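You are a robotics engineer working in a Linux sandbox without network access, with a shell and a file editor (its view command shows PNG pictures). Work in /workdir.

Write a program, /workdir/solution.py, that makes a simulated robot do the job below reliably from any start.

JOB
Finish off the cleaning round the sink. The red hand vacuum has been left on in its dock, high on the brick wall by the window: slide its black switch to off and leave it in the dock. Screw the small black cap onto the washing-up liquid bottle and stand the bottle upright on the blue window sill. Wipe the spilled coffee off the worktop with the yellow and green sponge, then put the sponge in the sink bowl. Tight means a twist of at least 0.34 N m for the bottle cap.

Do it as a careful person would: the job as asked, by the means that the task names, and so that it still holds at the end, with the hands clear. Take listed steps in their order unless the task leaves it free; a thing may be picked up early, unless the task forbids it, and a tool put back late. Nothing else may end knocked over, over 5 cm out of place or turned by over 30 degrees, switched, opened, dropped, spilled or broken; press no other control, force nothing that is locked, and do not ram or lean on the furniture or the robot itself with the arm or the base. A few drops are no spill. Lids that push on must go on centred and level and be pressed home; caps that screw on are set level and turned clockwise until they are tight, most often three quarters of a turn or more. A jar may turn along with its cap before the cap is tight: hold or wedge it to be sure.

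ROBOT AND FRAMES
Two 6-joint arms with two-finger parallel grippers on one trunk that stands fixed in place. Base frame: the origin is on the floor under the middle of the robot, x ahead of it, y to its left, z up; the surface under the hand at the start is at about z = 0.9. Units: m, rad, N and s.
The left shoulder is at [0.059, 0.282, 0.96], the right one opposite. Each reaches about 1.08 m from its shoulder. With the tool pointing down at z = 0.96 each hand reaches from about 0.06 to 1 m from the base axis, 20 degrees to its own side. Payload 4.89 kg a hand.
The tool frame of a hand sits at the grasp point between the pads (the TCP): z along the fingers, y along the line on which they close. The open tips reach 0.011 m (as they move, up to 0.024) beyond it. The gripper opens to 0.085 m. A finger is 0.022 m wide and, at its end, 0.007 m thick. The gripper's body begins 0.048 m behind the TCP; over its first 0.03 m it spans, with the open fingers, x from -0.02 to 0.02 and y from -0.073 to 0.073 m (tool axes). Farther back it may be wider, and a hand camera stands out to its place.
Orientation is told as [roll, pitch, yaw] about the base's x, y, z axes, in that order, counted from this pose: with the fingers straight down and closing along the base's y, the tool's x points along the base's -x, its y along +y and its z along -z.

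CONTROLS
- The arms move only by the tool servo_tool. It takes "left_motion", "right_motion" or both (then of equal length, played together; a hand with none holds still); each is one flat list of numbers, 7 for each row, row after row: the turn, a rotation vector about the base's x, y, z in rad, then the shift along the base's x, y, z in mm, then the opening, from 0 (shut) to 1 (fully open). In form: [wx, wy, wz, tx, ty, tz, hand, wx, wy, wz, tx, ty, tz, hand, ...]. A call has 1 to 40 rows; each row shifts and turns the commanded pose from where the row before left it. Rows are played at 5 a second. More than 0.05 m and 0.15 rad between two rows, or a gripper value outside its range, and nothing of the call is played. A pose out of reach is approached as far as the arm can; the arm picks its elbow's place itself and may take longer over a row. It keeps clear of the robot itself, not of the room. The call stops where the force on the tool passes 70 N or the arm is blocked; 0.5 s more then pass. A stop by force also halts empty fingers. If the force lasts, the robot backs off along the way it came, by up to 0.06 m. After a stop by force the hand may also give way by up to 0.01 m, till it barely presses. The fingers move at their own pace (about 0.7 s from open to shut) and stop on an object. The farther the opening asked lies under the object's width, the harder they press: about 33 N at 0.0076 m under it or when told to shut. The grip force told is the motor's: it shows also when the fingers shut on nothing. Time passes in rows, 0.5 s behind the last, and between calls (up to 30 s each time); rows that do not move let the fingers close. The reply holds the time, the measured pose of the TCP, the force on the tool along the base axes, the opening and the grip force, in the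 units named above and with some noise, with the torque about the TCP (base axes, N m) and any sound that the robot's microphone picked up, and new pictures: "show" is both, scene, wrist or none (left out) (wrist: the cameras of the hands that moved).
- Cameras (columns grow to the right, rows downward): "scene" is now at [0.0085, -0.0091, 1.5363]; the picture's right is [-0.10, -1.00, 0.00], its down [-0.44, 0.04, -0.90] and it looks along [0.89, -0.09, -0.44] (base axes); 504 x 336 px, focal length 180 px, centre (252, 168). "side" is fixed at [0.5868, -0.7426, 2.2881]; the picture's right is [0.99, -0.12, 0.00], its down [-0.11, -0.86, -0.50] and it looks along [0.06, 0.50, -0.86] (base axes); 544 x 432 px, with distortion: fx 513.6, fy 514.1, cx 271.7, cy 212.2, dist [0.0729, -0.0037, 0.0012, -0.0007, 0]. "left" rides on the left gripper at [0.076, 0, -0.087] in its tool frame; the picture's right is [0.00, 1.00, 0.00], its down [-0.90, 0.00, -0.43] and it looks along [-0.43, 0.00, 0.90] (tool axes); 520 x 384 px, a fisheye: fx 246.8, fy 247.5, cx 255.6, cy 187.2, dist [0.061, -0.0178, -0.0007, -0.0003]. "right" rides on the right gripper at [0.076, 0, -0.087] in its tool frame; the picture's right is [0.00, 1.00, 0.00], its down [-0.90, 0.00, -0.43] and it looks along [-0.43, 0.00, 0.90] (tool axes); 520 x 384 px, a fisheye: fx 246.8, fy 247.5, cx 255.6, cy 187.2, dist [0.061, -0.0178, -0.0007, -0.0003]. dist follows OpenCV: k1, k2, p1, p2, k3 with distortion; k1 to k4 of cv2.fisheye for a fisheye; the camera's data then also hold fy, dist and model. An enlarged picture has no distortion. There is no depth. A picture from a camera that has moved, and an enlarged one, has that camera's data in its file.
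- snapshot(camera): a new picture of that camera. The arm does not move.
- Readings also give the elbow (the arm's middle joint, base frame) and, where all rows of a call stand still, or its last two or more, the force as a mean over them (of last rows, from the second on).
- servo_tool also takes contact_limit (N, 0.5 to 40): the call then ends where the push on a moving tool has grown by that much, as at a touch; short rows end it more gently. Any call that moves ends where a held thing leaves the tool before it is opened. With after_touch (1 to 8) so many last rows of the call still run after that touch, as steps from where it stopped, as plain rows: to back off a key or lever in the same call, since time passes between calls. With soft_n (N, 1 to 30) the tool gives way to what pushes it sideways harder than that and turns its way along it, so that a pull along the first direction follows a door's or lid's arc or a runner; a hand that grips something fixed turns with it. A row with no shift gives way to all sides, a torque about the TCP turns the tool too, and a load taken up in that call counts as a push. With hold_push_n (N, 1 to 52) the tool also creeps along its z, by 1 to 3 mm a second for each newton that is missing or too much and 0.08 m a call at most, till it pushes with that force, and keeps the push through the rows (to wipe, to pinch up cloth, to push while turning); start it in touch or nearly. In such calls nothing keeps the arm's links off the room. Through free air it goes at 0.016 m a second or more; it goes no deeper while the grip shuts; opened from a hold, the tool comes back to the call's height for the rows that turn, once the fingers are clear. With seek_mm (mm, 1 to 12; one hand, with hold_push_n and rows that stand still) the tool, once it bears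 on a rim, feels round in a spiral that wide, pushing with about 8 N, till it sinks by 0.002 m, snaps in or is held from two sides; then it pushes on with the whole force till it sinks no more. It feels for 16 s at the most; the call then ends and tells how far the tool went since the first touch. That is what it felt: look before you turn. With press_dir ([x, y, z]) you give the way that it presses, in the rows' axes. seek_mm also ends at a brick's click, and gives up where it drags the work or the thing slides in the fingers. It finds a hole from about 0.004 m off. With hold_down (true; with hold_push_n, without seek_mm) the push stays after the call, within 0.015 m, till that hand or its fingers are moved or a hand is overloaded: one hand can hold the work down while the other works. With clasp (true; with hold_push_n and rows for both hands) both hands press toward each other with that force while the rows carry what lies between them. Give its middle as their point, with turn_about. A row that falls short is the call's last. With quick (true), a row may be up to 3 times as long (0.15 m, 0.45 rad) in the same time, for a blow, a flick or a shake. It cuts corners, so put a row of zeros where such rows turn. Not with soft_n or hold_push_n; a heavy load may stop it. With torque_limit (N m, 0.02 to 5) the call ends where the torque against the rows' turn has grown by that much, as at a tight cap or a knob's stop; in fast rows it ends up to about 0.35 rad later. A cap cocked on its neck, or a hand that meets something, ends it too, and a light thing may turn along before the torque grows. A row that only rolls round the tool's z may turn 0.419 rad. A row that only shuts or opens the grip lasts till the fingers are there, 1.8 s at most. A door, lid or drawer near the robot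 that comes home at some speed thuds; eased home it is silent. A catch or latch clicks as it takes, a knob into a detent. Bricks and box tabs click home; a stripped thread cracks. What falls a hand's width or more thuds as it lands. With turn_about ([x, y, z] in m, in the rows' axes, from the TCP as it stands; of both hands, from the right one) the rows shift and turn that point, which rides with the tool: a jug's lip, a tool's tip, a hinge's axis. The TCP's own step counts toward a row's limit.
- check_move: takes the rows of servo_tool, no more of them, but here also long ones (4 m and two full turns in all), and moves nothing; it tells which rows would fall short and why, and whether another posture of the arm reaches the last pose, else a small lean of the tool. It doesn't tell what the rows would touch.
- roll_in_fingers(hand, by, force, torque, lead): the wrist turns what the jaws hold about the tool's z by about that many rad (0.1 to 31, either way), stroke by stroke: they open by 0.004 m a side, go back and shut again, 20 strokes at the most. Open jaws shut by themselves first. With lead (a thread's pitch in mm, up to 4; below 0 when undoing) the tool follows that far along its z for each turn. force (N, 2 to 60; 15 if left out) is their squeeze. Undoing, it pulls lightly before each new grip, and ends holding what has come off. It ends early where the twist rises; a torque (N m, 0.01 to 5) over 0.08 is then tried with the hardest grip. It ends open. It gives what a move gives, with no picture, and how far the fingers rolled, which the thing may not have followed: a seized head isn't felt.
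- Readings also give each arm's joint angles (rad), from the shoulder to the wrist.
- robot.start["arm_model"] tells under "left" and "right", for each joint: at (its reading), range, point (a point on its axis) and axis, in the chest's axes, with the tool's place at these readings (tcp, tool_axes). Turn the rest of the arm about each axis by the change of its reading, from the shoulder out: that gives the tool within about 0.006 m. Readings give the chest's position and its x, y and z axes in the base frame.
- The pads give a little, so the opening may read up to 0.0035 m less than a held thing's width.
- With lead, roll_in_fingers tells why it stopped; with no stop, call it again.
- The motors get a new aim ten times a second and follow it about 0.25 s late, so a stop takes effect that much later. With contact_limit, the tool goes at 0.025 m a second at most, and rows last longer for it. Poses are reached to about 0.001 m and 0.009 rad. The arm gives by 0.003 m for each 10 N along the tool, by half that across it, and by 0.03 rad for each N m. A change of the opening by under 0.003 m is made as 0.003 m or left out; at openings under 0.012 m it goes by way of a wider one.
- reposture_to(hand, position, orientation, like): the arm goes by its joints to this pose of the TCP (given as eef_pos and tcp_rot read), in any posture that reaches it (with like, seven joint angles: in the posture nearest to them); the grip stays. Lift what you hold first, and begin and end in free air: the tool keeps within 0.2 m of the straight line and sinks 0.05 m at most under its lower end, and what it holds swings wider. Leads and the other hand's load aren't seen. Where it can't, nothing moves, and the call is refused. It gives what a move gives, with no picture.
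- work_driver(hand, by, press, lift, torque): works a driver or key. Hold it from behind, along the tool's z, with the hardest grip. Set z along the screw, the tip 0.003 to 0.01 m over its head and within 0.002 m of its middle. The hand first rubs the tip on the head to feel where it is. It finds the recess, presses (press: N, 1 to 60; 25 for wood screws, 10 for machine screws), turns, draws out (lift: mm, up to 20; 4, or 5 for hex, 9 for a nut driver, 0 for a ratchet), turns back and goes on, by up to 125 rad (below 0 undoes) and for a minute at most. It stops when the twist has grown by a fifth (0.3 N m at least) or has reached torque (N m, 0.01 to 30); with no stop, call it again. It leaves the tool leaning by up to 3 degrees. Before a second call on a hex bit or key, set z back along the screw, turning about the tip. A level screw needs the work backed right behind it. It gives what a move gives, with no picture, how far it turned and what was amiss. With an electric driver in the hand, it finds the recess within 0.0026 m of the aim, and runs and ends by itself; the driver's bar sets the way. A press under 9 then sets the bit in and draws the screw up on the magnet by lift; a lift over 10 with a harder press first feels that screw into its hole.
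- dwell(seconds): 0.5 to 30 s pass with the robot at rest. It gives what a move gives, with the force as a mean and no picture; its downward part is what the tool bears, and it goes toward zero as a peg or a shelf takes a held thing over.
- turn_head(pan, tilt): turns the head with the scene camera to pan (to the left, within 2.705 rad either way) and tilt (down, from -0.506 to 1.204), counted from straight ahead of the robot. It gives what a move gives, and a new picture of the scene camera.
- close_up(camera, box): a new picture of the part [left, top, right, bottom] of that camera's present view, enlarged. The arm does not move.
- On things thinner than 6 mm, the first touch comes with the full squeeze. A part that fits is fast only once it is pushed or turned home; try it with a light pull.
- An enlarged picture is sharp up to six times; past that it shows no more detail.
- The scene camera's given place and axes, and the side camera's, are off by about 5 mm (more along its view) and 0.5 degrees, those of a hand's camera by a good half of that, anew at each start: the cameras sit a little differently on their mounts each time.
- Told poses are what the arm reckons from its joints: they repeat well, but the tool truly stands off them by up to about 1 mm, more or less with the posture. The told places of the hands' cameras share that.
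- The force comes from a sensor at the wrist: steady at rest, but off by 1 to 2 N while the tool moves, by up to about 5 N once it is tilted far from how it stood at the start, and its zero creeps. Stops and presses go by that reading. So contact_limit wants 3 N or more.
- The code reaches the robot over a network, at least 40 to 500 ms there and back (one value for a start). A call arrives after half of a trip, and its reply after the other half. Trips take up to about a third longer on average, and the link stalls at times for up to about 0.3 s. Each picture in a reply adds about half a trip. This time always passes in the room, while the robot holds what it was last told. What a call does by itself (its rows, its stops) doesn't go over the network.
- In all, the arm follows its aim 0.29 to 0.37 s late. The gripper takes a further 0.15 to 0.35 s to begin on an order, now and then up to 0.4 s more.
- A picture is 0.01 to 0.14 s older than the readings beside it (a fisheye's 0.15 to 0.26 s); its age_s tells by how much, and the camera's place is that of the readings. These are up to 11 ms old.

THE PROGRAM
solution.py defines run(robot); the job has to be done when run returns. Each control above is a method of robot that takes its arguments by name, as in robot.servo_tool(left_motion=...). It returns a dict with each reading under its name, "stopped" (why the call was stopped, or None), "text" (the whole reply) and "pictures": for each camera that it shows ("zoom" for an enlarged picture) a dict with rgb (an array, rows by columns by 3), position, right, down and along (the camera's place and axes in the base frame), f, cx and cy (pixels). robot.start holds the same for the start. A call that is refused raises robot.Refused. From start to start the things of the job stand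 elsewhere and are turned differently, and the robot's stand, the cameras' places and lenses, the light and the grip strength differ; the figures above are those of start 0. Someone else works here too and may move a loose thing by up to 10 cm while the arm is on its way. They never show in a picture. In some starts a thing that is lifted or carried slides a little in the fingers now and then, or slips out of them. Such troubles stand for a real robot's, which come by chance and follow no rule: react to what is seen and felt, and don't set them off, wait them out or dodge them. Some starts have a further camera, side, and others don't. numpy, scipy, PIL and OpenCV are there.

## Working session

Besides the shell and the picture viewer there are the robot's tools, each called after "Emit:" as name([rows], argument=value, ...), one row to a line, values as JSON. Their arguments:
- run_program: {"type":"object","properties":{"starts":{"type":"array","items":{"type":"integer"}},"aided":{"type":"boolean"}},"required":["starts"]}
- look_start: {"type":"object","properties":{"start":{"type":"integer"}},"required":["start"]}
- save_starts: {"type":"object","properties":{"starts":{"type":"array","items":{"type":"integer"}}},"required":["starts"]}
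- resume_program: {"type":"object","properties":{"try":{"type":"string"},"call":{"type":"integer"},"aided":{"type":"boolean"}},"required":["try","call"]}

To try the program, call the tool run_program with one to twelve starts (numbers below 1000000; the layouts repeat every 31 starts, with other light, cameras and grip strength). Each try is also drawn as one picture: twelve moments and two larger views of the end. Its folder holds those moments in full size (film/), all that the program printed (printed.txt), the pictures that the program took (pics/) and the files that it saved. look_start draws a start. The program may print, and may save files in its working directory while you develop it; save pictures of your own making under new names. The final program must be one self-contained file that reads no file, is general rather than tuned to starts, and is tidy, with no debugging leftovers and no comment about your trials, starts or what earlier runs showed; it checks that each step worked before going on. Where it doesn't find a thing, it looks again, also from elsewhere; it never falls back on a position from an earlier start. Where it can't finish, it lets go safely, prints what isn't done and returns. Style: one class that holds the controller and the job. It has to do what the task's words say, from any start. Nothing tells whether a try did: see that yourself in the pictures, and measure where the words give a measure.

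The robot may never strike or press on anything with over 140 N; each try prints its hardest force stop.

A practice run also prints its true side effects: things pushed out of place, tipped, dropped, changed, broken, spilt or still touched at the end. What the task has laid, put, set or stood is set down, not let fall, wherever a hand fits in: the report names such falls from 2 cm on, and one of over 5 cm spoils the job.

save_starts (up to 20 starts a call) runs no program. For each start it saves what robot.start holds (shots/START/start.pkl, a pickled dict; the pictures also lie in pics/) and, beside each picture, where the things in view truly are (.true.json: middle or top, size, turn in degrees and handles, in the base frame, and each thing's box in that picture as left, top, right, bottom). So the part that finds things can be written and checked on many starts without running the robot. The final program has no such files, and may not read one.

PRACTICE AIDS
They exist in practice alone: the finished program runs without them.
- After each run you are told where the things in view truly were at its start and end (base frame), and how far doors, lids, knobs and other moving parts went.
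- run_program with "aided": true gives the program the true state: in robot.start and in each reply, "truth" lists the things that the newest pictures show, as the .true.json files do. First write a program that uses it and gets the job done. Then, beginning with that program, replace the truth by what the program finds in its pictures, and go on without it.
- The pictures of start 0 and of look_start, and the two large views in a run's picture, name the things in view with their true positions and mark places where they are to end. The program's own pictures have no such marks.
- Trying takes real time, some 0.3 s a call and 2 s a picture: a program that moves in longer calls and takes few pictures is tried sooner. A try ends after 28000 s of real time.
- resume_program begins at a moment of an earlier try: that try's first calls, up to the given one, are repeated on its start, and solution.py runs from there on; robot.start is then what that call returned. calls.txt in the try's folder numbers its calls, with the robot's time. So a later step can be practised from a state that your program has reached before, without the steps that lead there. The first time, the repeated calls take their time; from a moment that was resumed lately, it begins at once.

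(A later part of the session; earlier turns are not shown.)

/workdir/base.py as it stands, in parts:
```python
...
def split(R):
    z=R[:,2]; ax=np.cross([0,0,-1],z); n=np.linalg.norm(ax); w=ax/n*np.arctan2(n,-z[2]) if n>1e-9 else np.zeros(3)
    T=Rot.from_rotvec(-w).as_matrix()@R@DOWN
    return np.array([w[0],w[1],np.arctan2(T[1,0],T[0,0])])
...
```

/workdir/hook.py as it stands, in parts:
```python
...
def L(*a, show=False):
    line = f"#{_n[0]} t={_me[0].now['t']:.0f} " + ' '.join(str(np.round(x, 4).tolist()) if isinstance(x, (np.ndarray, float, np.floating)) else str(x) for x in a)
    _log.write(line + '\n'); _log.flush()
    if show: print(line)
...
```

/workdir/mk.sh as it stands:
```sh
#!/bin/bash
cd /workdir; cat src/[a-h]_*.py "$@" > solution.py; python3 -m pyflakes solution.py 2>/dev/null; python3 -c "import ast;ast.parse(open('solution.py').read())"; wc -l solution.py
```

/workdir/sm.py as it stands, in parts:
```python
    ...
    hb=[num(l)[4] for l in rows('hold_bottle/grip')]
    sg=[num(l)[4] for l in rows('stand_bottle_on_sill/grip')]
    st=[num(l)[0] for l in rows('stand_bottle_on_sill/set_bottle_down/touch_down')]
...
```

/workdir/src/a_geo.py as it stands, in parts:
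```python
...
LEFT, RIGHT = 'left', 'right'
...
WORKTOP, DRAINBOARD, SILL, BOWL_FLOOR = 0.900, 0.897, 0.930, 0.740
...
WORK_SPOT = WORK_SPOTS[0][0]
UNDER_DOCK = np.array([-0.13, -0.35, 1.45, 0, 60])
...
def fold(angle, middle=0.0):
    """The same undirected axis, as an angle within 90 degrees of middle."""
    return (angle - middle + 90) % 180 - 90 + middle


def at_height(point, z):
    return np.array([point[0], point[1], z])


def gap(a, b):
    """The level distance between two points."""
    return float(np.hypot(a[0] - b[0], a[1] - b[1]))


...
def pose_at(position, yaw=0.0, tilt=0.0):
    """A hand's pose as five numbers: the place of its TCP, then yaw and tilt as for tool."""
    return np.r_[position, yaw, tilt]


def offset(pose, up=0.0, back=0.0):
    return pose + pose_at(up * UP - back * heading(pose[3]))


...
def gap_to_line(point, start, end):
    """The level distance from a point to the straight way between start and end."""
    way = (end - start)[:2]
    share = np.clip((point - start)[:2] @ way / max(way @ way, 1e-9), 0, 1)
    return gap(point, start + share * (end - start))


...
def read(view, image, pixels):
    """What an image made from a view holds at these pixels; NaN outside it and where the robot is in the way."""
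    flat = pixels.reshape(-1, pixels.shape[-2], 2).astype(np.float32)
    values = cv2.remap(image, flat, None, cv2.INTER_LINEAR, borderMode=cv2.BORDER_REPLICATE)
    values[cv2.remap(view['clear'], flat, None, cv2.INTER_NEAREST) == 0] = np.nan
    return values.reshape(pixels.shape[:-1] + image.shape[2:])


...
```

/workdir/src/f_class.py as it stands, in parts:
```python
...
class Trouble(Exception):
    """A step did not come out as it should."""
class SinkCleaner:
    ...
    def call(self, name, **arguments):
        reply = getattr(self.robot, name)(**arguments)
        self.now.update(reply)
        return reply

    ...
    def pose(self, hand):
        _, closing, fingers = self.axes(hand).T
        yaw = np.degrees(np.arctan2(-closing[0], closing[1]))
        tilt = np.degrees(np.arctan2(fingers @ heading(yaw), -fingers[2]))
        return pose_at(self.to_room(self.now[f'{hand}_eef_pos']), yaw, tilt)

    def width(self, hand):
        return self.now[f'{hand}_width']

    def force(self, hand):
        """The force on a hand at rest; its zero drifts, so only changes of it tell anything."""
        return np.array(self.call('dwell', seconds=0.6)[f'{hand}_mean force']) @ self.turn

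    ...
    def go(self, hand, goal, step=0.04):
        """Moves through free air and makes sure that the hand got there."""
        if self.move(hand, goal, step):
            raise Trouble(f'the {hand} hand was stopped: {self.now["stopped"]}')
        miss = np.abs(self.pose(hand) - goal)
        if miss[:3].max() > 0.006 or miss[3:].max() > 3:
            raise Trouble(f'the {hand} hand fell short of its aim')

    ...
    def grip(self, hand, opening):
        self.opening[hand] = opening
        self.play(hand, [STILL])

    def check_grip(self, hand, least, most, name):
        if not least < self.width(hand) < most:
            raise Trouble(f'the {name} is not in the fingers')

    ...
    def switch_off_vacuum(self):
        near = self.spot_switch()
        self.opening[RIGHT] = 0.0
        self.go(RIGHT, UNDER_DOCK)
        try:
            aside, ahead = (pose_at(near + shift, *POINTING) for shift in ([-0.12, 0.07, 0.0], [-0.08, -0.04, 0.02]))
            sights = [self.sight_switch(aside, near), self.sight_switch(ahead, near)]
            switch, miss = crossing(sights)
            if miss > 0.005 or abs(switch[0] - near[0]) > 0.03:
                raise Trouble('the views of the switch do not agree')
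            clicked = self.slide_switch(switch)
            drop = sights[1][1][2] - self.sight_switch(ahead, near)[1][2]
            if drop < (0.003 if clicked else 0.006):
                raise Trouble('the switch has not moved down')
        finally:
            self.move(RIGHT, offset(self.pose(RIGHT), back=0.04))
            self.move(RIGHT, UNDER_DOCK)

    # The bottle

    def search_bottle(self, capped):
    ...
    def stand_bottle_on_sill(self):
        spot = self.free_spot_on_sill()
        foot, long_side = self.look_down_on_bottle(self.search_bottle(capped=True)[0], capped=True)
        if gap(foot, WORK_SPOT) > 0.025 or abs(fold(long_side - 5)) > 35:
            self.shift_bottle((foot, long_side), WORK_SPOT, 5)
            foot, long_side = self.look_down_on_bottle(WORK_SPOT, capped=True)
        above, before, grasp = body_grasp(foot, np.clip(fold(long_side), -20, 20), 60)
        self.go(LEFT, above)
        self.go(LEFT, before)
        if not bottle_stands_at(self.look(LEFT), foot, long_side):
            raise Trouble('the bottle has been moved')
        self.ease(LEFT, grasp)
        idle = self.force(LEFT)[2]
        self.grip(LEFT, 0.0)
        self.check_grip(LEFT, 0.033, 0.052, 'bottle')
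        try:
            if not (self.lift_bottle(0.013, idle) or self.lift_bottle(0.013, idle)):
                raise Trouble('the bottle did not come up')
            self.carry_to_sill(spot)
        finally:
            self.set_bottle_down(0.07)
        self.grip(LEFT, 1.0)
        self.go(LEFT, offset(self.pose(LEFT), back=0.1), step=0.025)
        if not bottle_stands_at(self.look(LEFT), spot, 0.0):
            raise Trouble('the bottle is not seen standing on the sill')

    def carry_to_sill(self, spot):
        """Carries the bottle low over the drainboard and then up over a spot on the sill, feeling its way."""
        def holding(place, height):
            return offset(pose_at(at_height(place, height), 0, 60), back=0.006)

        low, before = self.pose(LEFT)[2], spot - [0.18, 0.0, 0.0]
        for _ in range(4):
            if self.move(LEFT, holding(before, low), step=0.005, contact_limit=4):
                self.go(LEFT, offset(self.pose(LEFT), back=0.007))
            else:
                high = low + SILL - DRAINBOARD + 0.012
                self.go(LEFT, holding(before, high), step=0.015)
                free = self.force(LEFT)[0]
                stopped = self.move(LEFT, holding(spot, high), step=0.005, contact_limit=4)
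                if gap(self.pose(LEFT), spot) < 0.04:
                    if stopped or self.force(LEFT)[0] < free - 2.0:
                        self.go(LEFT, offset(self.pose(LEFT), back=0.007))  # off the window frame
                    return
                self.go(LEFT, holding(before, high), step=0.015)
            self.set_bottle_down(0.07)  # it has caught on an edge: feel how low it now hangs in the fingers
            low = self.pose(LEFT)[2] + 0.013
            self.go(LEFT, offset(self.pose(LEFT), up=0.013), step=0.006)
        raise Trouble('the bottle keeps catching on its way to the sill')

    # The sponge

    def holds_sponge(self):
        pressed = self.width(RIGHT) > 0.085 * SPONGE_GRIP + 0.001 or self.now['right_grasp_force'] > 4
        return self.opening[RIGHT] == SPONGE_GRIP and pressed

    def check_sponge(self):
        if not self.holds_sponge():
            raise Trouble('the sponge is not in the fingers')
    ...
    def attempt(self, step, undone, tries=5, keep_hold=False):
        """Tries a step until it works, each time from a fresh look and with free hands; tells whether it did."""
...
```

```bash
cd /workdir && python3 sm.py 021 | cut -c1-240; grep -h "carry_to_sill\|stand_bottle_on_sill/set_b" runs/021_start132/log.txt runs/021_start11191/log.txt runs/021_start12207/log.txt | sed -e 's/stand_bottle_on_sill\///' | cut -c1-170
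```

```text
021_start10175 td [1.1014] tw 16 [0.0, 0.39, 0.48] z 1.085 hold [0.0417] carry [0.0417] [[0.3336, 1.0163]] cof ['(1380,)', '(0,)'] wipe [0.9404] bowl [0.7793] TR 0
021_start11191 td [1.1005] tw 16 [0.02, 0.41, 0.49] z 1.0839 hold [0.0415] carry [0.0415] [[0.3331, 1.0153]] cof ['(1323,)', '(0,)'] wipe [0.9376] bowl [0.7777] TR 0
021_start12207 td [1.1006] tw 16 [0.05, 0.42, 0.5] z 1.0842 hold [0.0418] carry [0.0418] [[0.3342, 1.0149]] cof ['(1342,)', '(0,)'] wipe [0.9384] bowl [0.7782] TR 0
021_start130 td [1.1012] tw 16 [0.04, 0.43, 0.51] z 1.0847 hold [0.0415] carry [0.0415] [[0.3334, 1.0145]] cof ['(1348,)', '(0,)'] wipe [0.9391] bowl [0.7782] TR 0
021_start132 td [1.0882] tw 16 [0.03, 0.41, 0.5] z 1.0852 hold [0.0416] carry [0.0416] [[0.3261, 1.0222]] cof ['(1353,)', '(0,)'] wipe [0.9389] bowl [0.7783] TR 0
021_start13223 td [1.1013] tw 16 [0.03, 0.43, 0.48] z 1.0848 hold [0.0416] carry [0.042] [[0.3331, 1.0169]] cof ['(1347,)', '(0,)'] wipe [0.9381] bowl [0.7771] TR 0
021_start14239 td [1.088] tw 16 [0.04, 0.41, 0.49] z 1.0852 hold [0.0415] carry [0.0415] [[0.3336, 1.0151]] cof ['(1381,)', '(0,)'] wipe [0.9389] bowl [0.778] TR 0
021_start9159 td [1.1009] tw 16 [0.04, 0.42, 0.5] z 1.0845 hold [0.0416] carry [0.0416] [[0.3329, 1.0156]] cof ['(1354,)', '(0,)'] wipe [0.9383] bowl [0.7786] TR 0
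#120 t=261 carry_to_sill l [0.1519, 0.207, 0.9956] [-0.0, 60.0] F [-1.6, 0.3, 0.5] T [-0.13, 0.23, 0.03] w 0.0416 g 39.8
#121 t=263 carry_to_sill l [0.1529, 0.2075, 1.0413] [-0.0, 60.0] F [-1.5, 0.5, 0.4] T [-0.15, 0.21, 0.0] w 0.0416 g 39.9
#122 t=264 carry_to_sill/force l [0.1529, 0.2075, 1.041] [-0.0, 60.0] F [-1.53, 0.59, 0.24] T [-0.15, 0.2, 0.0] w 0.0416 g 40.0
#123 t=273 carry_to_sill l [0.3326, 0.2075, 1.0413] [0.0, 60.0] F [-3.3, 0.3, 0.1] T [-0.13, 0.32, 0.04] w 0.0416 g 39.8 stopped in row 37 (left hand): the force on the t
#124 t=274 carry_to_sill l [0.3259, 0.2076, 1.0409] [0.0, 60.0] F [-1.1, 0.1, 0.8] T [-0.1, 0.28, 0.07] w 0.0416 g 39.7
#125 t=276 set_bottle_down/force l [0.326, 0.2076, 1.0412] [0.0, 60.0] F [-1.24, 0.29, 0.63] T [-0.12, 0.26, 0.03] w 0.0416 g 39.3
#126 t=279 set_bottle_down/touch_down l [0.3261, 0.2075, 1.0222] [0.0, 60.0] F [-0.4, 0.4, 2.9] T [-0.11, 0.21, 0.05] w 0.0416 g 39.4 stopped in row 13 (left hand): the f
#127 t=281 set_bottle_down/force l [0.326, 0.2075, 1.0222] [0.0, 60.0] F [-0.74, 0.71, 2.6] T [-0.13, 0.19, 0.02] w 0.0416 g 39.7
#130 t=240 carry_to_sill l [0.1535, 0.2073, 0.9958] [0.0, 60.0] F [-1.7, -0.2, -0.9] T [-0.02, 0.05, -0.03] w 0.0415 g 28.6
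#131 t=241 carry_to_sill l [0.1534, 0.2075, 1.0404] [0.0, 60.0] F [-1.8, -0.1, -0.9] T [0.0, 0.03, -0.06] w 0.0415 g 28.3
#132 t=243 carry_to_sill/force l [0.1534, 0.2075, 1.0405] [0.0, 60.0] F [-1.97, 0.02, -1.03] T [0.0, 0.04, -0.04] w 0.0415 g 27.6
#133 t=251 carry_to_sill l [0.3324, 0.2077, 1.0406] [0.0, 60.0] F [-1.9, -0.6, -0.9] T [0.03, 0.04, 0.02] w 0.0415 g 29.3
#134 t=252 carry_to_sill/force l [0.3323, 0.2077, 1.0406] [0.0, 60.0] F [-1.99, -0.38, -0.74] T [0.02, 0.04, -0.03] w 0.0415 g 28.8
#135 t=253 set_bottle_down/force l [0.3323, 0.2077, 1.0406] [0.0, 60.0] F [-1.99, -0.35, -0.75] T [0.0, 0.03, -0.02] w 0.0415 g 28.9
#136 t=257 set_bottle_down/touch_down l [0.3331, 0.2082, 1.0153] [0.0, 61.0] F [-0.4, -0.4, 1.5] T [0.04, 0.1, 0.0] w 0.0415 g 28.3 stopped in row 17 (left hand): the for
#137 t=258 set_bottle_down/force l [0.3331, 0.2082, 1.0153] [0.0, 61.0] F [-0.13, -0.1, 1.26] T [0.01, 0.13, -0.05] w 0.0415 g 28.1
#126 t=228 carry_to_sill l [0.1533, 0.2076, 0.9947] [-0.0, 60.0] F [2.7, 1.0, -2.2] T [-0.14, 0.18, -0.07] w 0.0418 g 35.5
#127 t=230 carry_to_sill l [0.153, 0.2079, 1.0397] [0.0, 60.0] F [2.6, 1.6, -2.1] T [-0.16, 0.2, -0.14] w 0.0418 g 35.1
#128 t=231 carry_to_sill/force l [0.1528, 0.2074, 1.0401] [0.0, 60.0] F [2.93, 1.41, -1.57] T [-0.15, 0.31, -0.14] w 0.0418 g 35.6
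#129 t=239 carry_to_sill l [0.334, 0.2082, 1.0398] [-0.0, 60.0] F [3.2, 1.4, -1.4] T [-0.16, 0.32, -0.14] w 0.0418 g 35.8
#130 t=241 carry_to_sill/force l [0.334, 0.2082, 1.0397] [-0.0, 60.0] F [3.07, 1.21, -1.39] T [-0.16, 0.33, -0.15] w 0.0418 g 35.4
#131 t=242 set_bottle_down/force l [0.334, 0.2083, 1.0397] [-0.0, 60.0] F [3.11, 1.25, -1.37] T [-0.15, 0.3, -0.12] w 0.0418 g 35.3
#132 t=246 set_bottle_down/touch_down l [0.3342, 0.2082, 1.0149] [-0.0, 60.0] F [4.0, 1.0, 0.9] T [-0.12, 0.3, -0.04] w 0.0415 g 35.0 stopped in row 17 (left hand): the f
#133 t=247 set_bottle_down/force l [0.3342, 0.2082, 1.0149] [-0.0, 60.0] F [3.9, 1.34, 0.51] T [-0.16, 0.29, -0.12] w 0.0415 g 35.5
```

View /workdir/runs/021_start132/film.png

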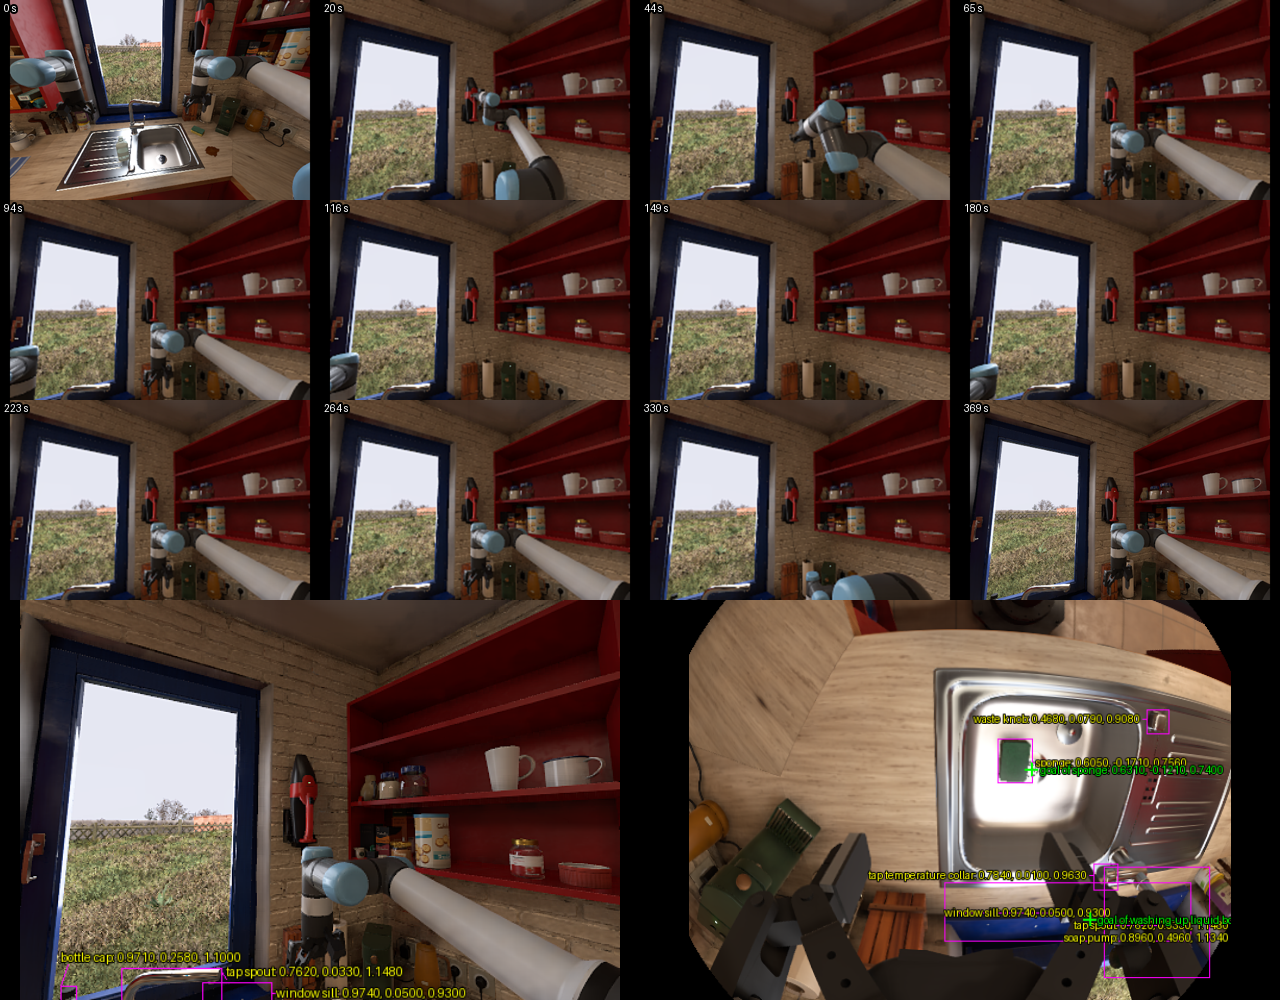

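```bash
cd /workdir && python3 - <<'E'
import glob,re,numpy as np
for d in sorted(glob.glob('runs/01[4-9]_*')+glob.glob('runs/02*')):
    try: L=open(d+'/log.txt').read().split('\n')
    except: continue
    R=[l for l in L if len(l.split())>2 and l.split()[2].endswith('slide_switch') and ' F [' in l]
    if not R: continue
    def num(l):
        a=re.findall(r'\[([^\]]*)\]',l); return [np.array([float(x) for x in s.split(',')]) for s in a[:4]]
    N=[num(l) for l in R]
    F=np.array([n[2] for n in N[3:-1]]); F-=F[0]
    print(d[5:],len(F),'maxFz %.1f'%F[:,2].max(),'minFx %.1f'%F[:,0].min(),'click',sum('click' in l for l in R),end=' | ')
E
```

```text
014_start11 12 maxFz 3.0 minFx -1.2 click 1 | 014_start12 13 maxFz 5.7 minFx -1.9 click 1 | 014_start13 11 maxFz 2.5 minFx -0.7 click 1 | 014_start14 11 maxFz 6.4 minFx -1.0 click 1 | 016_start15 12 maxFz 4.3 minFx -1.6 click 1 | 016_start16 11 maxFz 7.3 minFx -2.2 click 1 | 016_start17 14 maxFz 5.2 minFx -4.1 click 1 | 016_start18 11 maxFz 3.9 minFx -1.9 click 1 | 016_start19 12 maxFz 6.3 minFx -0.8 click 1 | 016_start20 11 maxFz 3.2 minFx -1.3 click 1 | 016_start21 10 maxFz 6.4 minFx -1.5 click 1 | 016_start22 11 maxFz 6.0 minFx -1.5 click 1 | 017_start23 11 maxFz 3.9 minFx -1.2 click 1 | 017_start24 8 maxFz 5.2 minFx -2.2 click 1 | 017_start25 12 maxFz 4.4 minFx -1.6 click 1 | 017_start26 12 maxFz 6.9 minFx -1.1 click 1 | 017_start27 13 maxFz 5.0 minFx -1.6 click 1 | 017_start28 10 maxFz 3.0 minFx -1.1 click 1 | 017_start29 10 maxFz 5.7 minFx -1.2 click 1 | 017_start30 11 maxFz 5.8 minFx -1.2 click 1 | 018_start1031 12 maxFz 4.9 minFx -2.0 click 1 | 018_start2047 10 maxFz 4.3 minFx -1.9 click 1 | 018_start3063 8 maxFz 6.9 minFx -0.6 click 1 | 018_start4079 10 maxFz 5.3 minFx -1.9 click 1 | 018_start5095 11 maxFz 3.6 minFx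 -1.3 click 1 | 018_start6111 11 maxFz 3.8 minFx -0.4 click 1 | 018_start7127 8 maxFz 3.7 minFx -1.4 click 1 | 018_start8143 9 maxFz 8.2 minFx -1.8 click 1 | 020_start124 8 maxFz 7.3 minFx -0.6 click 1 | 020_start125 10 maxFz 2.2 minFx -1.5 click 1 | 020_start126 12 maxFz 4.9 minFx -2.0 click 1 | 020_start127 12 maxFz 7.8 minFx -2.6 click 1 | 020_start128 12 maxFz 3.1 minFx -1.5 click 1 | 020_start129 10 maxFz 4.8 minFx -1.6 click 1 | 020_start130 10 maxFz 5.2 minFx -0.6 click 1 | 020_start131 8 maxFz 6.9 minFx -1.9 click 1 | 020_start132 11 maxFz 4.9 minFx -1.5 click 1 | 020_start133 8 maxFz 6.9 minFx -1.4 click 1 | 020_start134 12 maxFz 7.0 minFx -1.7 click 1 | 020_start7127 9 maxFz 3.8 minFx -1.2 click 1 | 021_start10175 13 maxFz 6.7 minFx -1.3 click 1 | 021_start11191 13 maxFz 7.7 minFx -0.5 click 1 | 021_start12207 15 maxFz 3.7 minFx -0.9 click 1 | 021_start130 10 maxFz 5.9 minFx -0.8 click 1 | 021_start132 10 maxFz 4.3 minFx -1.3 click 1 | 021_start13223 13 maxFz 3.1 minFx -1.3 click 1 | 021_start14239 9 maxFz 5.6 minFx -1.8 click 1 | 021_start9159 11 maxFz 5.1 minFx -1.5 click 1 | 
```

```bash
cd /workdir && cat dv.py; grep -n "OK \|find_sink\|withdraw" runs/021_start9159/log.txt | cut -c1-150; sed -n 100,112p runs/021_start9159/calls.txt; head -5 runs/021_start9159/calls.txt
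```

```text
def DEV(me):
    me.find_room(); me.cap_bottle()
    def tr(tag):
        me.look(LEFT); me.call('snapshot', camera='scene'); print(tag, 'hand', me.pose(LEFT)[3].round(1), 'T', me.now['left_wrist_torque'][2], 'cap', _T[CAP]['yaw'], _T[CAP]['centre'], 'bot', _T[BOT]['yaw'], [k for k in _T[CAP] if k not in ('name','centre','size','yaw','tilt','foot_top_z','box')])
    tr('tight')
    me.grip(LEFT, 0.6); tr('open')
    me.call('dwell', seconds=20); tr('later')
    me.go(LEFT, pose_at(me.pose(LEFT)[:3], 0.0)); me.grip(LEFT, 0.0); tr('regrip')
    print([(round(me.twist_cap(0.01), 2), me.pose(LEFT)[3].round(1)) for _ in range(8)]); tr('more')
    print([(round(me.twist_cap(-0.03), 2), me.pose(LEFT)[3].round(1)) for _ in range(8)]); tr('undo')
1:#0 t=0     find_sink [[0.63, 0.048, 0.0], 0.0] true None 0.4s
2:#0 t=0 OK find_room
30:#27 t=37 OK switch_off_vacuum
31:#28 t=38 withdraw l [-0.0797, 0.2099, 1.2499] [-0.0, 5.0] F [0.3, 0.4, 0.3] T [-0.06, 0.05, 0.01] w 0.0851 g 0.0
32:#29 t=40 withdraw/grip r [-0.1306, -0.3501, 1.4503] [0.0, 60.0] F [1.7, -3.4, -0.2] T [0.28, 0.11, 0.44] w 0.0849 g 0.0
33:#30 t=43 withdraw r [-0.1298, -0.3596, 1.2301] [-0.0, -0.0] F [-0.2, 0.4, 0.8] T [-0.05, -0.02, 0.01] w 0.0849 g 0.1
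103:#98 t=173 OK cap_bottle
104:#99 t=175 withdraw/grip l [-0.0086, 0.1361, 1.0845] [-120.0, -0.0] F [-0.1, -0.1, 0.1] T [0.02, -0.02, 0.01] w 0.0596 g 0.1
105:#100 t=176 withdraw l [-0.0086, 0.1363, 1.1326] [-121.0, -0.0] F [0.3, 0.1, 0.0] T [-0.01, 0.04, 0.0] w 0.0596 g 0.0
106:#101 t=183 withdraw l [-0.0799, 0.2091, 1.2501] [-0.0, 5.0] F [0.4, 0.3, -0.6] T [-0.03, 0.03, 0.0] w 0.0851 g 0.1
107:#102 t=184 withdraw/grip r [-0.0179, 0.1341, 0.9829] [15.0, 65.0] F [0.9, -2.5, -0.3] T [0.21, 0.05, 0.38] w 0.0851 g 0.1
108:#103 t=186 withdraw r [-0.1048, 0.1114, 0.9831] [15.0, 65.0] F [1.6, -1.6, -0.6] T [0.16, 0.05, 0.27] w 0.0851 g 0.0
109:#104 t=188 withdraw r [-0.1338, 0.1025, 1.103] [15.0, 65.0] F [0.5, -2.4, -0.6] T [0.22, -0.01, 0.32] w 0.0851 g 0.0
110:#105 t=192 withdraw r [-0.1297, -0.3603, 1.2294] [0.0, 0.0] F [0.2, 0.3, 0.4] T [-0.05, 0.05, 0.01] w 0.0851 g 0.0
135:#130 t=246 OK stand_bottle_on_sill
136:#131 t=249 withdraw l [0.1426, 0.2075, 1.0152] [-0.0, 60.0] F [3.2, 2.4, 0.9] T [-0.15, 0.39, -0.28] w 0.0851 g 0.1
137:#132 t=250 withdraw l [0.1133, 0.2091, 1.1353] [-0.0, 60.0] F [2.7, 2.2, 0.5] T [-0.15, 0.32, -0.26] w 0.0851 g 0.1
138:#133 t=254 withdraw l [-0.0804, 0.2095, 1.2505] [-0.0, 5.0] F [0.3, 0.2, -0.2] T [-0.04, 0.03, -0.01] w 0.0851 g 0.1
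139:#134 t=255 withdraw r [-0.13, -0.3601, 1.2296] [0.0, 0.0] F [-0.3, 0.3, 1.1] T [-0.03, -0.02, 0.01] w 0.0851 g 0.1
163:#157 t=297 OK wipe_coffee
170:#163 t=312 OK put_sponge_in_bowl
171:#164 t=313 withdraw l [-0.0799, 0.2104, 1.2505] [0.0, 5.0] F [-0.1, 0.1, -0.2] T [-0.03, -0.02, 0.01] w 0.0851 g 0.1
172:#165 t=315 withdraw r [-0.0321, -0.2225, 1.1353] [-0.0, 0.0] F [0.1, 0.8, 0.0] T [-0.11, 0.03, 0.0] w 0.0764 g 0.0
173:#166 t=318 withdraw r [-0.1298, -0.3602, 1.2305] [-0.0, -0.0] F [-0.6, 0.6, 0.7] T [-0.08, -0.05, -0.01] w 0.0851 g 0.0
100 173.1 s servo_tool
101 174.8 s servo_tool
102 176.4 s servo_tool
103 182.7 s servo_tool
104 184.3 s servo_tool
105 186.2 s servo_tool
106 188.0 s servo_tool
107 192.4 s servo_tool
108 194.3 s servo_tool
109 194.5 s snapshot
110 196.5 s servo_tool
111 196.7 s snapshot
112 199.8 s servo_tool
1 1.9 s turn_head
2 2.1 s close_up
3 5.8 s servo_tool
4 9.0 s servo_tool
5 9.1 s snapshot
```

```bash
cd /workdir && python3 - <<'E'
s=open('src/f_class.py').read()
a=s.index("    def carry_to_sill(self, spot):"); b=s.index("    # The sponge")
s=s[:a]+'''    def carry_to_sill(self, spot):
        """Carries the bottle low over the drainboard and then up over a spot on the sill, feeling its way."""
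        def holding(place, height):
            return offset(pose_at(at_height(place, height), 0, 60), back=0.006)

        low, before = self.pose(LEFT)[2], spot - [0.1, 0.0, 0.0]
        high = low + SILL - DRAINBOARD + 0.012
        if self.move(LEFT, holding(before, low), step=0.005, contact_limit=4):
            self.go(LEFT, offset(self.pose(LEFT), back=0.007))
            raise Trouble('the bottle has caught on something')
        self.go(LEFT, holding(before, high), step=0.015)
        free = self.force(LEFT)[0]
        stopped = self.move(LEFT, holding(spot, high), step=0.005, contact_limit=4)
        self.check_grip(LEFT, 0.033, 0.052, 'bottle')
        if gap(self.pose(LEFT), spot) > 0.04:
            self.go(LEFT, holding(before, high), step=0.008)
            raise Trouble('the bottle hangs too low to clear the edge of the sill')
        if stopped or self.force(LEFT)[0] < free - 2.0:
            self.go(LEFT, offset(self.pose(LEFT), back=0.007))  # off the window frame

'''+s[b:]
s=s.replace("if gap(foot, WORK_SPOT) > 0.025 or abs(fold(long_side - 5)) > 35:","if gap_to_line(foot, WORK_SPOT, spot) > 0.035 or abs(fold(long_side - 5)) > 35:")
s=s.replace("""            self.move(RIGHT, UNDER_DOCK)

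""","""            self.move(RIGHT, UNDER_DOCK)
            self.call('turn_head', pan=0.0, tilt=0.5)

""")
open('src/f_class.py','w').write(s)
E
cat > dv.py <<'E'
PLAN = {0: ('low', 0.3), 1: ('high', 0.1)}
def DEV(me):
    me.origin, me.turn = np.array([0.63, 0.048, 0.0]), np.eye(3)
    move0, n = me.move, [-1]
    def move(hand, goal, step=0.04, **o):
        if sys._getframe(1).f_code.co_name == 'carry_to_sill':
            leg = 'low' if goal[0] < 0.3 else 'high'
            if leg == 'low': n[0] += 1
            if PLAN.get(n[0], (None,))[0] == leg:
                p = me.pose(hand)
                if move0(hand, p + PLAN[n[0]][1] * (goal - p), step, **o): return True
                me.grip(hand, 0.54); me.grip(hand, 0.0); L('SLIP', leg, me.width(hand), show=True)
        return move0(hand, goal, step, **o)
    me.move = move
    me.attempt(me.stand_bottle_on_sill, 'sill')
E
./mk.sh hook.py dv.py
```

```text
1203 solution.py
```

Emit:
resume_program(try="021_start9159", call=107, aided=true)

```text
start 9159: the program ran to its end; ended at 362 s after 93 calls; force stops 0; side effects: washing up liquid tipped; washing up liquid was dropped, not set down; sponge was laid on the spill, not wiped over it; picture: runs/022_start9159/film.png
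truly, at the start (base frame, m): vacuum switch middle [0.809, -0.442, 1.683], slid to 0.009 (shut 0.0, open 0.009); washing-up liquid bottle middle [0.455, 0.202, 0.985], turned -76.0 degrees; window sill top [0.974, 0.05, 0.93], turned -90.0 degrees; sponge middle [0.721, -0.502, 0.916]; sink bowl top [0.631, -0.121, 0.74], turned -90.0 degrees; bottle cap middle [0.53, 0.34, 0.907], turned -90.0 degrees; roll of freezer bags middle [0.743, 0.553, 1.255], turned -90.0 degrees; tap spout middle [0.762, 0.033, 1.148], turned to 0.0 degrees (shut -15.0, open 95.0); waste knob middle [0.468, 0.079, 0.908], turned to -0.0 degrees (shut 0.0, open 70.0); roll of bin bags middle [0.743, 0.602, 1.257], turned -90.0 degrees; ice cube bag box middle [0.742, 0.602, 1.295], turned 0.0 degrees; washing soda box middle [0.685, 0.684, 1.298], turned -90.0 degrees; soap pump middle [0.896, 0.496, 1.134], slid to -0.0 (shut 0.0, open 0.013)
truly, at the end (base frame, m): vacuum switch middle [0.809, -0.442, 1.674], slid to -0.0 (shut 0.0, open 0.009); washing-up liquid bottle middle [0.892, 0.168, 0.921], turned -176.0 degrees; sponge middle [0.721, -0.502, 0.916]; sink bowl top [0.631, -0.121, 0.74], turned -90.0 degrees; tap spout middle [0.762, 0.033, 1.148], turned to 0.0 degrees (shut -15.0, open 95.0); roll of freezer bags middle [0.743, 0.553, 1.255], turned -90.0 degrees; waste knob middle [0.468, 0.079, 0.908], turned to -0.0 degrees (shut 0.0, open 70.0); roll of bin bags middle [0.743, 0.602, 1.257], turned -90.0 degrees; tap lever middle [0.784, -0.007, 1.012], turned to 0.0 degrees (shut 0.0, open 30.0); soap pump middle [0.896, 0.496, 1.134], slid to -0.0 (shut 0.0, open 0.013); tap temperature collar middle [0.784, 0.01, 0.963], turned to -0.0 degrees (shut -30.0,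 open 45.0); capsule lid middle [0.727, -0.682, 1.113], turned to -0.0 degrees (shut 0.0, open 95.0); washing soda box middle [0.685, 0.684, 1.298], turned -90.0 degrees
truly, parts that move: vacuum switch slides from 0 (shut) to 9 (open) mm: 9 at the start, -0 to 9 on the way, -0 at the end; tap spout turns from -15 (shut) to 95 (open) degrees: 0 at the start, 0 to 0 on the way, 0 at the end; waste knob turns from 0 (shut) to 70 (open) degrees: -0 at the start, -0 to -0 on the way, -0 at the end; soap pump slides from 0 (shut) to 13 (open) mm: -0 at the start, -0 to -0 on the way, -0 at the end; tap temperature collar turns from -30 (shut) to 45 (open) degrees: -0 at the start, -0 to -0 on the way, -0 at the end; capsule lid turns from 0 (shut) to 95 (open) degrees: -0 at the start, -0 to -0 on the way, -0 at the end; right stop valve turns from 0 (shut) to 360 (open) degrees: 360 at the start, 360 to 360 on the way, 360 at the end; tap lever turns from 0 (shut) to 30 (open) degrees: 0 at the start, 0 to 0 on the way, 0 at the end
#17 t=224 SLIP low 0.0416
#28 t=242 TROUBLE stand_bottle_on_sill Trouble('the bottle has caught on something')
#39 t=259 TROUBLE stand_bottle_on_sill Trouble('the bottle is no longer where it was')
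#61 t=301 SLIP high 0.0
#64 t=314 TROUBLE stand_bottle_on_sill Trouble('the bottle is not in the fingers')
#77 t=336 TROUBLE stand_bottle_on_sill Trouble('the bottle is no longer where it was')
#91 t=358 TROUBLE stand_bottle_on_sill Trouble('the bottle was not found')
Not done: sill (the bottle was not found).
#93 t=362 END
```

```bash
cd /workdir && sed -e 's/stand_bottle_on_sill\///; s/DEV\///' runs/022_start9159/log.txt | sed -n '14,80p' | cut -c1-175
```

```text
#15 t=220 carry_to_sill l [0.0559, 0.1571, 0.9954] [14.0, 60.0] F [1.6, 1.7, -0.9] T [-0.15, 0.31, -0.15] w 0.0421 g 26.8
#16 t=222 carry_to_sill/grip l [0.0559, 0.1571, 0.9954] [14.0, 60.0] F [1.6, 1.4, 1.1] T [-0.11, 0.3, -0.12] w 0.0465 g 0.1
#17 t=224 carry_to_sill/grip l [0.0559, 0.1571, 0.9954] [14.0, 60.0] F [1.8, 1.3, 1.0] T [-0.09, 0.29, -0.13] w 0.0416 g 26.7
#17 t=224 SLIP low 0.0416
#18 t=229 carry_to_sill l [0.1611, 0.188, 0.9961] [6.0, 60.0] F [3.1, 2.5, 0.8] T [-0.11, 0.24, -0.21] w 0.0416 g 26.8 stopped in row 24 (left hand): the force on the tool cha
#19 t=230 carry_to_sill l [0.1538, 0.1867, 0.9959] [5.0, 60.0] F [4.0, 1.7, 2.7] T [-0.12, 0.19, -0.17] w 0.0416 g 26.9
#20 t=232 set_bottle_down/force l [0.1537, 0.1867, 0.9959] [5.0, 60.0] F [3.57, 1.78, 3.63] T [-0.16, 0.18, -0.21] w 0.0416 g 27.0
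#21 t=233 set_bottle_down/touch_down l [0.1533, 0.1867, 0.9957] [5.0, 61.0] F [2.8, 2.0, 1.9] T [-0.13, 0.29, -0.2] w 0.0416 g 27.0 stopped in row 4 (left hand): the force on 
#22 t=234 set_bottle_down/force l [0.1534, 0.1867, 0.996] [5.0, 60.0] F [3.23, 2.15, 1.32] T [-0.09, 0.26, -0.19] w 0.0416 g 26.8
#23 t=236 set_bottle_down/touch_down l [0.153, 0.1869, 0.996] [5.0, 60.0] F [2.8, 2.1, 1.4] T [-0.12, 0.31, -0.19] w 0.0416 g 27.3 stopped in row 3 (left hand): the force on t
#24 t=237 set_bottle_down/force l [0.153, 0.1869, 0.996] [5.0, 60.0] F [2.55, 1.97, 1.03] T [-0.12, 0.36, -0.2] w 0.0416 g 26.5
#25 t=238 set_bottle_down/touch_down l [0.1541, 0.1869, 0.9957] [5.0, 60.0] F [3.0, 2.1, 1.0] T [-0.14, 0.28, -0.23] w 0.0416 g 26.2 stopped in row 3 (left hand): the force on
#26 t=239 set_bottle_down/force l [0.1541, 0.1869, 0.9957] [5.0, 60.0] F [2.91, 1.97, 1.07] T [-0.13, 0.31, -0.21] w 0.0416 g 26.6
#27 t=240 set_bottle_down/touch_down l [0.1537, 0.1868, 0.9956] [5.0, 61.0] F [2.8, 2.3, 1.4] T [-0.17, 0.33, -0.25] w 0.0416 g 26.6 stopped in row 3 (left hand): the force on
#28 t=242 set_bottle_down/force l [0.1539, 0.1867, 0.9958] [5.0, 60.0] F [3.0, 1.94, 1.05] T [-0.17, 0.26, -0.21] w 0.0416 g 26.7
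#28 t=242 TROUBLE stand_bottle_on_sill Trouble('the bottle has caught on something')
#29 t=243 withdraw/grip l [0.1538, 0.1868, 0.9954] [5.0, 60.0] F [2.6, 2.1, 1.5] T [-0.14, 0.43, -0.21] w 0.0851 g 0.0
#30 t=245 withdraw l [0.0647, 0.1794, 0.996] [5.0, 60.0] F [3.1, 2.4, 0.6] T [-0.15, 0.34, -0.25] w 0.0851 g 0.0
#31 t=247 withdraw l [0.0339, 0.1755, 1.1161] [5.0, 60.0] F [2.8, 2.1, 0.7] T [-0.15, 0.33, -0.2] w 0.0851 g 0.1
#32 t=250 withdraw l [-0.0801, 0.2107, 1.2505] [-0.0, 5.0] F [0.4, 0.3, -0.1] T [-0.05, 0.04, 0.0] w 0.0851 g 0.0
#33 t=251 withdraw r [-0.13, -0.3602, 1.2295] [0.0, 0.0] F [-1.0, 0.0, 0.7] T [0.0, -0.12, 0.02] w 0.0851 g 0.0
#34 t=253 free_spot_on_sill l [0.0, 0.2198, 1.2297] [0.0, 30.0] F [0.6, 1.8, 0.5] T [-0.22, 0.12, -0.12] w 0.0851 g 0.1
#35 t=253     blue_share 0.6909 true None 0.0s
#35 t=253     blue_share 0.6246 true None 0.0s
#35 t=253     blue_share 1.0 true None 0.0s
#36 t=255 search_bottle/search l [-0.0807, 0.2104, 1.2506] [-0.0, 5.0] F [0.2, 0.3, -0.1] T [-0.03, 0.03, 0.02] w 0.0851 g 0.0
#37 t=255     find_bottle [[0.129, 0.189, 0.897], 175] true ([0.164, 0.188, 0.986], -174.0, 0) 1.1s
#38 t=259 look_down_on_bottle l [0.1298, 0.1884, 1.1556] [0.0, 0.0] F [-0.3, -0.3, -0.2] T [0.04, -0.03, 0.01] w 0.0851 g 0.0
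#39 t=259     find_bottle None true ([0.164, 0.188, 0.986], -174.0, 0) 0.2s
#39 t=259 TROUBLE stand_bottle_on_sill Trouble('the bottle is no longer where it was')
#40 t=262 withdraw l [-0.0802, 0.2105, 1.251] [-0.0, 5.0] F [0.3, 0.5, 0.0] T [-0.07, 0.04, 0.01] w 0.0851 g 0.0
#41 t=263 withdraw r [-0.1298, -0.36, 1.2307] [0.0, 0.0] F [-0.3, 0.6, 0.5] T [-0.08, -0.02, -0.01] w 0.0851 g 0.1
#42 t=265 free_spot_on_sill l [-0.0003, 0.2195, 1.23] [-0.0, 30.0] F [0.5, 1.4, 0.7] T [-0.18, 0.15, -0.09] w 0.0851 g 0.1
#43 t=265     blue_share 0.6891 true None 0.0s
#43 t=265     blue_share 0.6303 true None 0.0s
#43 t=265     blue_share 1.0 true None 0.0s
#44 t=267 search_bottle/search l [-0.08, 0.2105, 1.2506] [0.0, 5.0] F [0.5, 0.5, -0.2] T [-0.08, 0.07, 0.0] w 0.0851 g 0.0
#45 t=267     find_bottle [[0.195, 0.183, 0.897], 5] true ([0.164, 0.188, 0.986], -174.0, 0) 1.1s
#46 t=272 look_down_on_bottle l [0.1952, 0.1829, 1.1563] [0.0, -0.0] F [-0.2, 0.2, 0.0] T [-0.03, -0.03, 0.01] w 0.0851 g 0.1
#47 t=272     find_bottle [[0.16, 0.188, 0.897], 5] true ([0.164, 0.188, 0.986], -174.0, 0) 0.1s
#48 t=275 stand_bottle_on_sill l [0.0342, 0.1771, 1.1233] [5.0, 60.0] F [2.4, 2.0, 1.2] T [-0.14, 0.38, -0.19] w 0.0851 g 0.0
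#49 t=277 stand_bottle_on_sill l [0.0743, 0.1804, 0.9831] [5.0, 60.0] F [2.1, 2.1, 1.0] T [-0.15, 0.32, -0.21] w 0.0851 g 0.0
#50 t=277     bottle_stands_at True true ([0.164, 0.188, 0.986], -174.0, 0) 0.0s
#51 t=282 ease l [0.1537, 0.1872, 0.9827] [5.0, 60.0] F [2.4, 2.1, 0.7] T [-0.17, 0.32, -0.23] w 0.0851 g 0.0
#53 t=286 grip l [0.1539, 0.1872, 0.9826] [5.0, 60.0] F [2.1, 1.9, 0.6] T [-0.13, 0.28, -0.19] w 0.0416 g 26.3
#54 t=287 lift_bottle l [0.1545, 0.1877, 0.9955] [5.0, 60.0] F [2.5, 2.3, -1.8] T [-0.16, 0.29, -0.26] w 0.0416 g 26.9
#55 t=288 lift_bottle/force l [0.1545, 0.1877, 0.9953] [5.0, 60.0] F [2.58, 2.26, -1.79] T [-0.16, 0.31, -0.27] w 0.0416 g 25.9
#56 t=293 carry_to_sill l [0.2323, 0.2409, 0.9956] [0.0, 60.0] F [2.5, 2.1, -1.1] T [-0.15, 0.33, -0.25] w 0.0416 g 26.7
#57 t=295 carry_to_sill l [0.2326, 0.2401, 1.04] [-0.0, 60.0] F [3.0, 2.7, -1.3] T [-0.19, 0.37, -0.32] w 0.0416 g 26.7
#58 t=296 carry_to_sill/force l [0.2327, 0.2401, 1.0405] [-0.0, 60.0] F [3.16, 2.6, -1.46] T [-0.19, 0.37, -0.33] w 0.0416 g 27.0
#59 t=297 carry_to_sill l [0.2428, 0.2398, 1.0406] [-0.0, 60.0] F [2.3, 2.4, -1.1] T [-0.16, 0.33, -0.29] w 0.0416 g 26.7
#60 t=298 carry_to_sill/grip l [0.243, 0.2399, 1.0401] [-0.0, 60.0] F [2.4, 2.6, 0.7] T [-0.18, 0.3, -0.33] w 0.046 g 0.0
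#61 t=301 carry_to_sill/grip l [0.2429, 0.2399, 1.0401] [-0.0, 60.0] F [2.4, 2.4, 0.9] T [-0.16, 0.33, -0.31] w 0.0 g 19.9
#61 t=301 SLIP high 0.0
#62 t=305 carry_to_sill l [0.3322, 0.2399, 1.0409] [0.0, 60.0] F [2.6, 2.4, 1.1] T [-0.16, 0.38, -0.28] w 0.0 g 19.7
#63 t=306 set_bottle_down/force l [0.3321, 0.2398, 1.0409] [0.0, 60.0] F [2.6, 2.34, 1.0] T [-0.16, 0.35, -0.27] w 0.0 g 19.9
#64 t=314 set_bottle_down/touch_down l [0.3319, 0.2396, 0.9717] [0.0, 60.0] F [3.1, 2.7, 1.1] T [-0.2, 0.39, -0.31] w 0.0 g 20.2
#64 t=314 TROUBLE stand_bottle_on_sill Trouble('the bottle is not in the fingers')
#65 t=316 withdraw/grip l [0.332, 0.2396, 0.9717] [0.0, 60.0] F [2.9, 2.8, 0.8] T [-0.19, 0.35, -0.33] w 0.0851 g 0.1
#66 t=318 withdraw l [0.2415, 0.2396, 0.972] [0.0, 60.0] F [3.2, 2.1, 0.9] T [-0.13, 0.38, -0.25] w 0.0851 g 0.0
#67 t=320 withdraw l [0.2122, 0.2395, 1.0913] [0.0, 60.0] F [3.1, 2.8, 0.7] T [-0.17, 0.36, -0.34] w 0.0851 g 0.0
#68 t=324 withdraw l [-0.0807, 0.209, 1.2497] [0.0, 5.0] F [0.6, 0.6, 0.3] T [-0.09, 0.09, 0.0] w 0.0851 g 0.0
#69 t=324 withdraw r [-0.1299, -0.3599, 1.23] [0.0, -0.0] F [0.1, 0.5, 1.3] T [-0.06, 0.04, 0.01] w 0.0851 g 0.1
#70 t=326 free_spot_on_sill l [0.0005, 0.2202, 1.2309] [-0.0, 30.0] F [1.1, 1.4, 0.6] T [-0.19, 0.2, -0.08] w 0.0851 g 0.1
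#71 t=326     blue_share 1.0 true None 0.0s
#72 t=329 search_bottle/search l [-0.0806, 0.2099, 1.2501] [0.0, 5.0] F [0.2, 0.2, 0.0] T [-0.02, 0.03, 0.01] w 0.0851 g 0.1
#73 t=329     find_bottle None true ([0.262, 0.12, 0.921], -176.0, 90) 1.2s
```

```bash
cd /workdir && for r in 016_start16 018_start7127; do echo == $r; grep "stand_bottle_on_sill" runs/$r/log.txt | grep -v "search\|free_spot\|look_down" | sed -e 's/stand_bottle_on_sill\///' | cut -c1-150 | head -24; done
```

```text
== 016_start16
#186 t=297 stand_bottle_on_sill l [-0.0122, 0.1388, 1.1668] [-0.0, -0.0] F [-0.7, 0.8, -0.4] T [-0.14, -0.09, -0.01] w 0.085 g 0.0
#188 t=302 stand_bottle_on_sill l [-0.1292, 0.0962, 1.1227] [20.0, 60.0] F [1.0, -1.1, -0.2] T [0.15, -0.08, 0.23] w 0.085 g 0.1
#189 t=304 stand_bottle_on_sill l [-0.0926, 0.1094, 0.9829] [20.0, 60.0] F [0.9, -0.6, 0.7] T [0.05, 0.02, 0.18] w 0.085 g 0.0
#191 t=307 stand_bottle_on_sill l [-0.0157, 0.1369, 0.983] [20.0, 60.0] F [0.5, -1.8, -0.3] T [0.16, -0.14, 0.29] w 0.085 g 0.1
#193 t=311 grip l [-0.0158, 0.1369, 0.9831] [20.0, 60.0] F [0.3, -2.0, -0.3] T [0.18, -0.15, 0.31] w 0.0417 g 34.3
#194 t=312 lift_bottle l [-0.0158, 0.1373, 0.9958] [20.0, 60.0] F [1.1, -0.7, -2.2] T [0.11, -0.04, 0.19] w 0.0417 g 34.4
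#195 t=314 lift_bottle/force l [-0.0162, 0.1374, 0.9959] [20.0, 60.0] F [1.18, -1.0, -2.52] T [0.14, -0.1, 0.21] w 0.0417 g 35.4
#196 t=317 carry_to_sill l [0.1453, 0.2077, 0.9961] [-0.0, 60.0] F [1.8, -1.2, -2.4] T [0.12, -0.01, 0.21] w 0.0417 g 34.6
#197 t=319 carry_to_sill l [0.1452, 0.2082, 1.0415] [-0.0, 60.0] F [2.0, -1.6, -3.4] T [0.17, -0.09, 0.24] w 0.0417 g 34.4
#198 t=327 carry_to_sill l [0.3347, 0.2076, 1.041] [0.0, 60.0] F [2.3, -1.2, -3.7] T [0.15, -0.11, 0.2] w 0.0417 g 35.0
#199 t=331 touch_down l [0.3356, 0.2078, 1.0157] [0.0, 60.0] F [2.6, -1.3, -0.2] T [0.16, -0.01, 0.22] w 0.0417 g 34.7 stopped in row 16 (left hand): 
#200 t=333 grip l [0.3356, 0.2078, 1.0157] [0.0, 60.0] F [2.1, -1.1, -0.5] T [0.15, 0.0, 0.21] w 0.085 g 0.0
#201 t=335 stand_bottle_on_sill l [0.2349, 0.2076, 1.0155] [0.0, 60.0] F [2.3, -1.2, -0.8] T [0.16, -0.04, 0.2] w 0.085 g 0.0
#202 t=335 OK stand_bottle_on_sill
== 018_start7127
#106 t=204 stand_bottle_on_sill l [-0.0133, 0.1341, 1.1669] [0.0, -0.0] F [0.2, 0.0, 0.3] T [-0.02, 0.04, 0.01] w 0.0853 g 0.2
#108 t=209 stand_bottle_on_sill l [-0.1312, 0.0927, 1.1228] [20.0, 60.0] F [2.0, -1.3, 0.4] T [0.14, 0.15, 0.22] w 0.0853 g 0.0
#109 t=211 stand_bottle_on_sill l [-0.094, 0.1053, 0.9825] [20.0, 60.0] F [2.1, -1.4, 0.2] T [0.14, 0.12, 0.25] w 0.0853 g 0.1
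#111 t=214 stand_bottle_on_sill l [-0.0186, 0.133, 0.9828] [20.0, 60.0] F [1.9, -1.2, -0.2] T [0.12, 0.06, 0.21] w 0.0853 g 0.1
#113 t=218 grip l [-0.0187, 0.1329, 0.9829] [20.0, 60.0] F [2.0, -0.8, 0.0] T [0.09, 0.1, 0.19] w 0.0415 g 37.9
#114 t=219 lift_bottle l [-0.0189, 0.1335, 0.9961] [20.0, 60.0] F [1.9, -1.0, -1.9] T [0.13, 0.12, 0.18] w 0.0415 g 37.6
#115 t=221 lift_bottle/force l [-0.0189, 0.1334, 0.9961] [20.0, 60.0] F [2.06, -1.09, -1.99] T [0.11, 0.12, 0.14] w 0.0415 g 37.3
#116 t=224 carry_to_sill l [0.1451, 0.2078, 0.9961] [-0.0, 60.0] F [1.3, -0.6, -2.8] T [0.08, -0.03, 0.08] w 0.0415 g 37.9
#117 t=226 carry_to_sill l [0.1452, 0.2079, 1.0411] [-0.0, 60.0] F [1.2, -0.7, -2.3] T [0.1, 0.01, 0.08] w 0.0415 g 37.5
#118 t=234 carry_to_sill l [0.3337, 0.2077, 1.0414] [0.0, 60.0] F [-2.0, -0.4, -3.6] T [0.09, 0.03, 0.11] w 0.0415 g 38.1
#119 t=236 touch_down l [0.3339, 0.2081, 1.0404] [0.0, 60.0] F [0.2, -0.6, -3.3] T [0.09, 0.12, 0.11] w 0.0415 g 37.1 stopped in row 3 (left hand): th
#120 t=237 grip l [0.3349, 0.2078, 1.0407] [0.0, 60.0] F [2.0, -1.1, -0.5] T [0.1, 0.04, 0.15] w 0.0853 g 0.1
#121 t=240 stand_bottle_on_sill l [0.2353, 0.2077, 1.0411] [0.0, 60.0] F [2.1, -1.1, -0.4] T [0.11, 0.05, 0.15] w 0.0853 g 0.0
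#122 t=240 OK stand_bottle_on_sill
```

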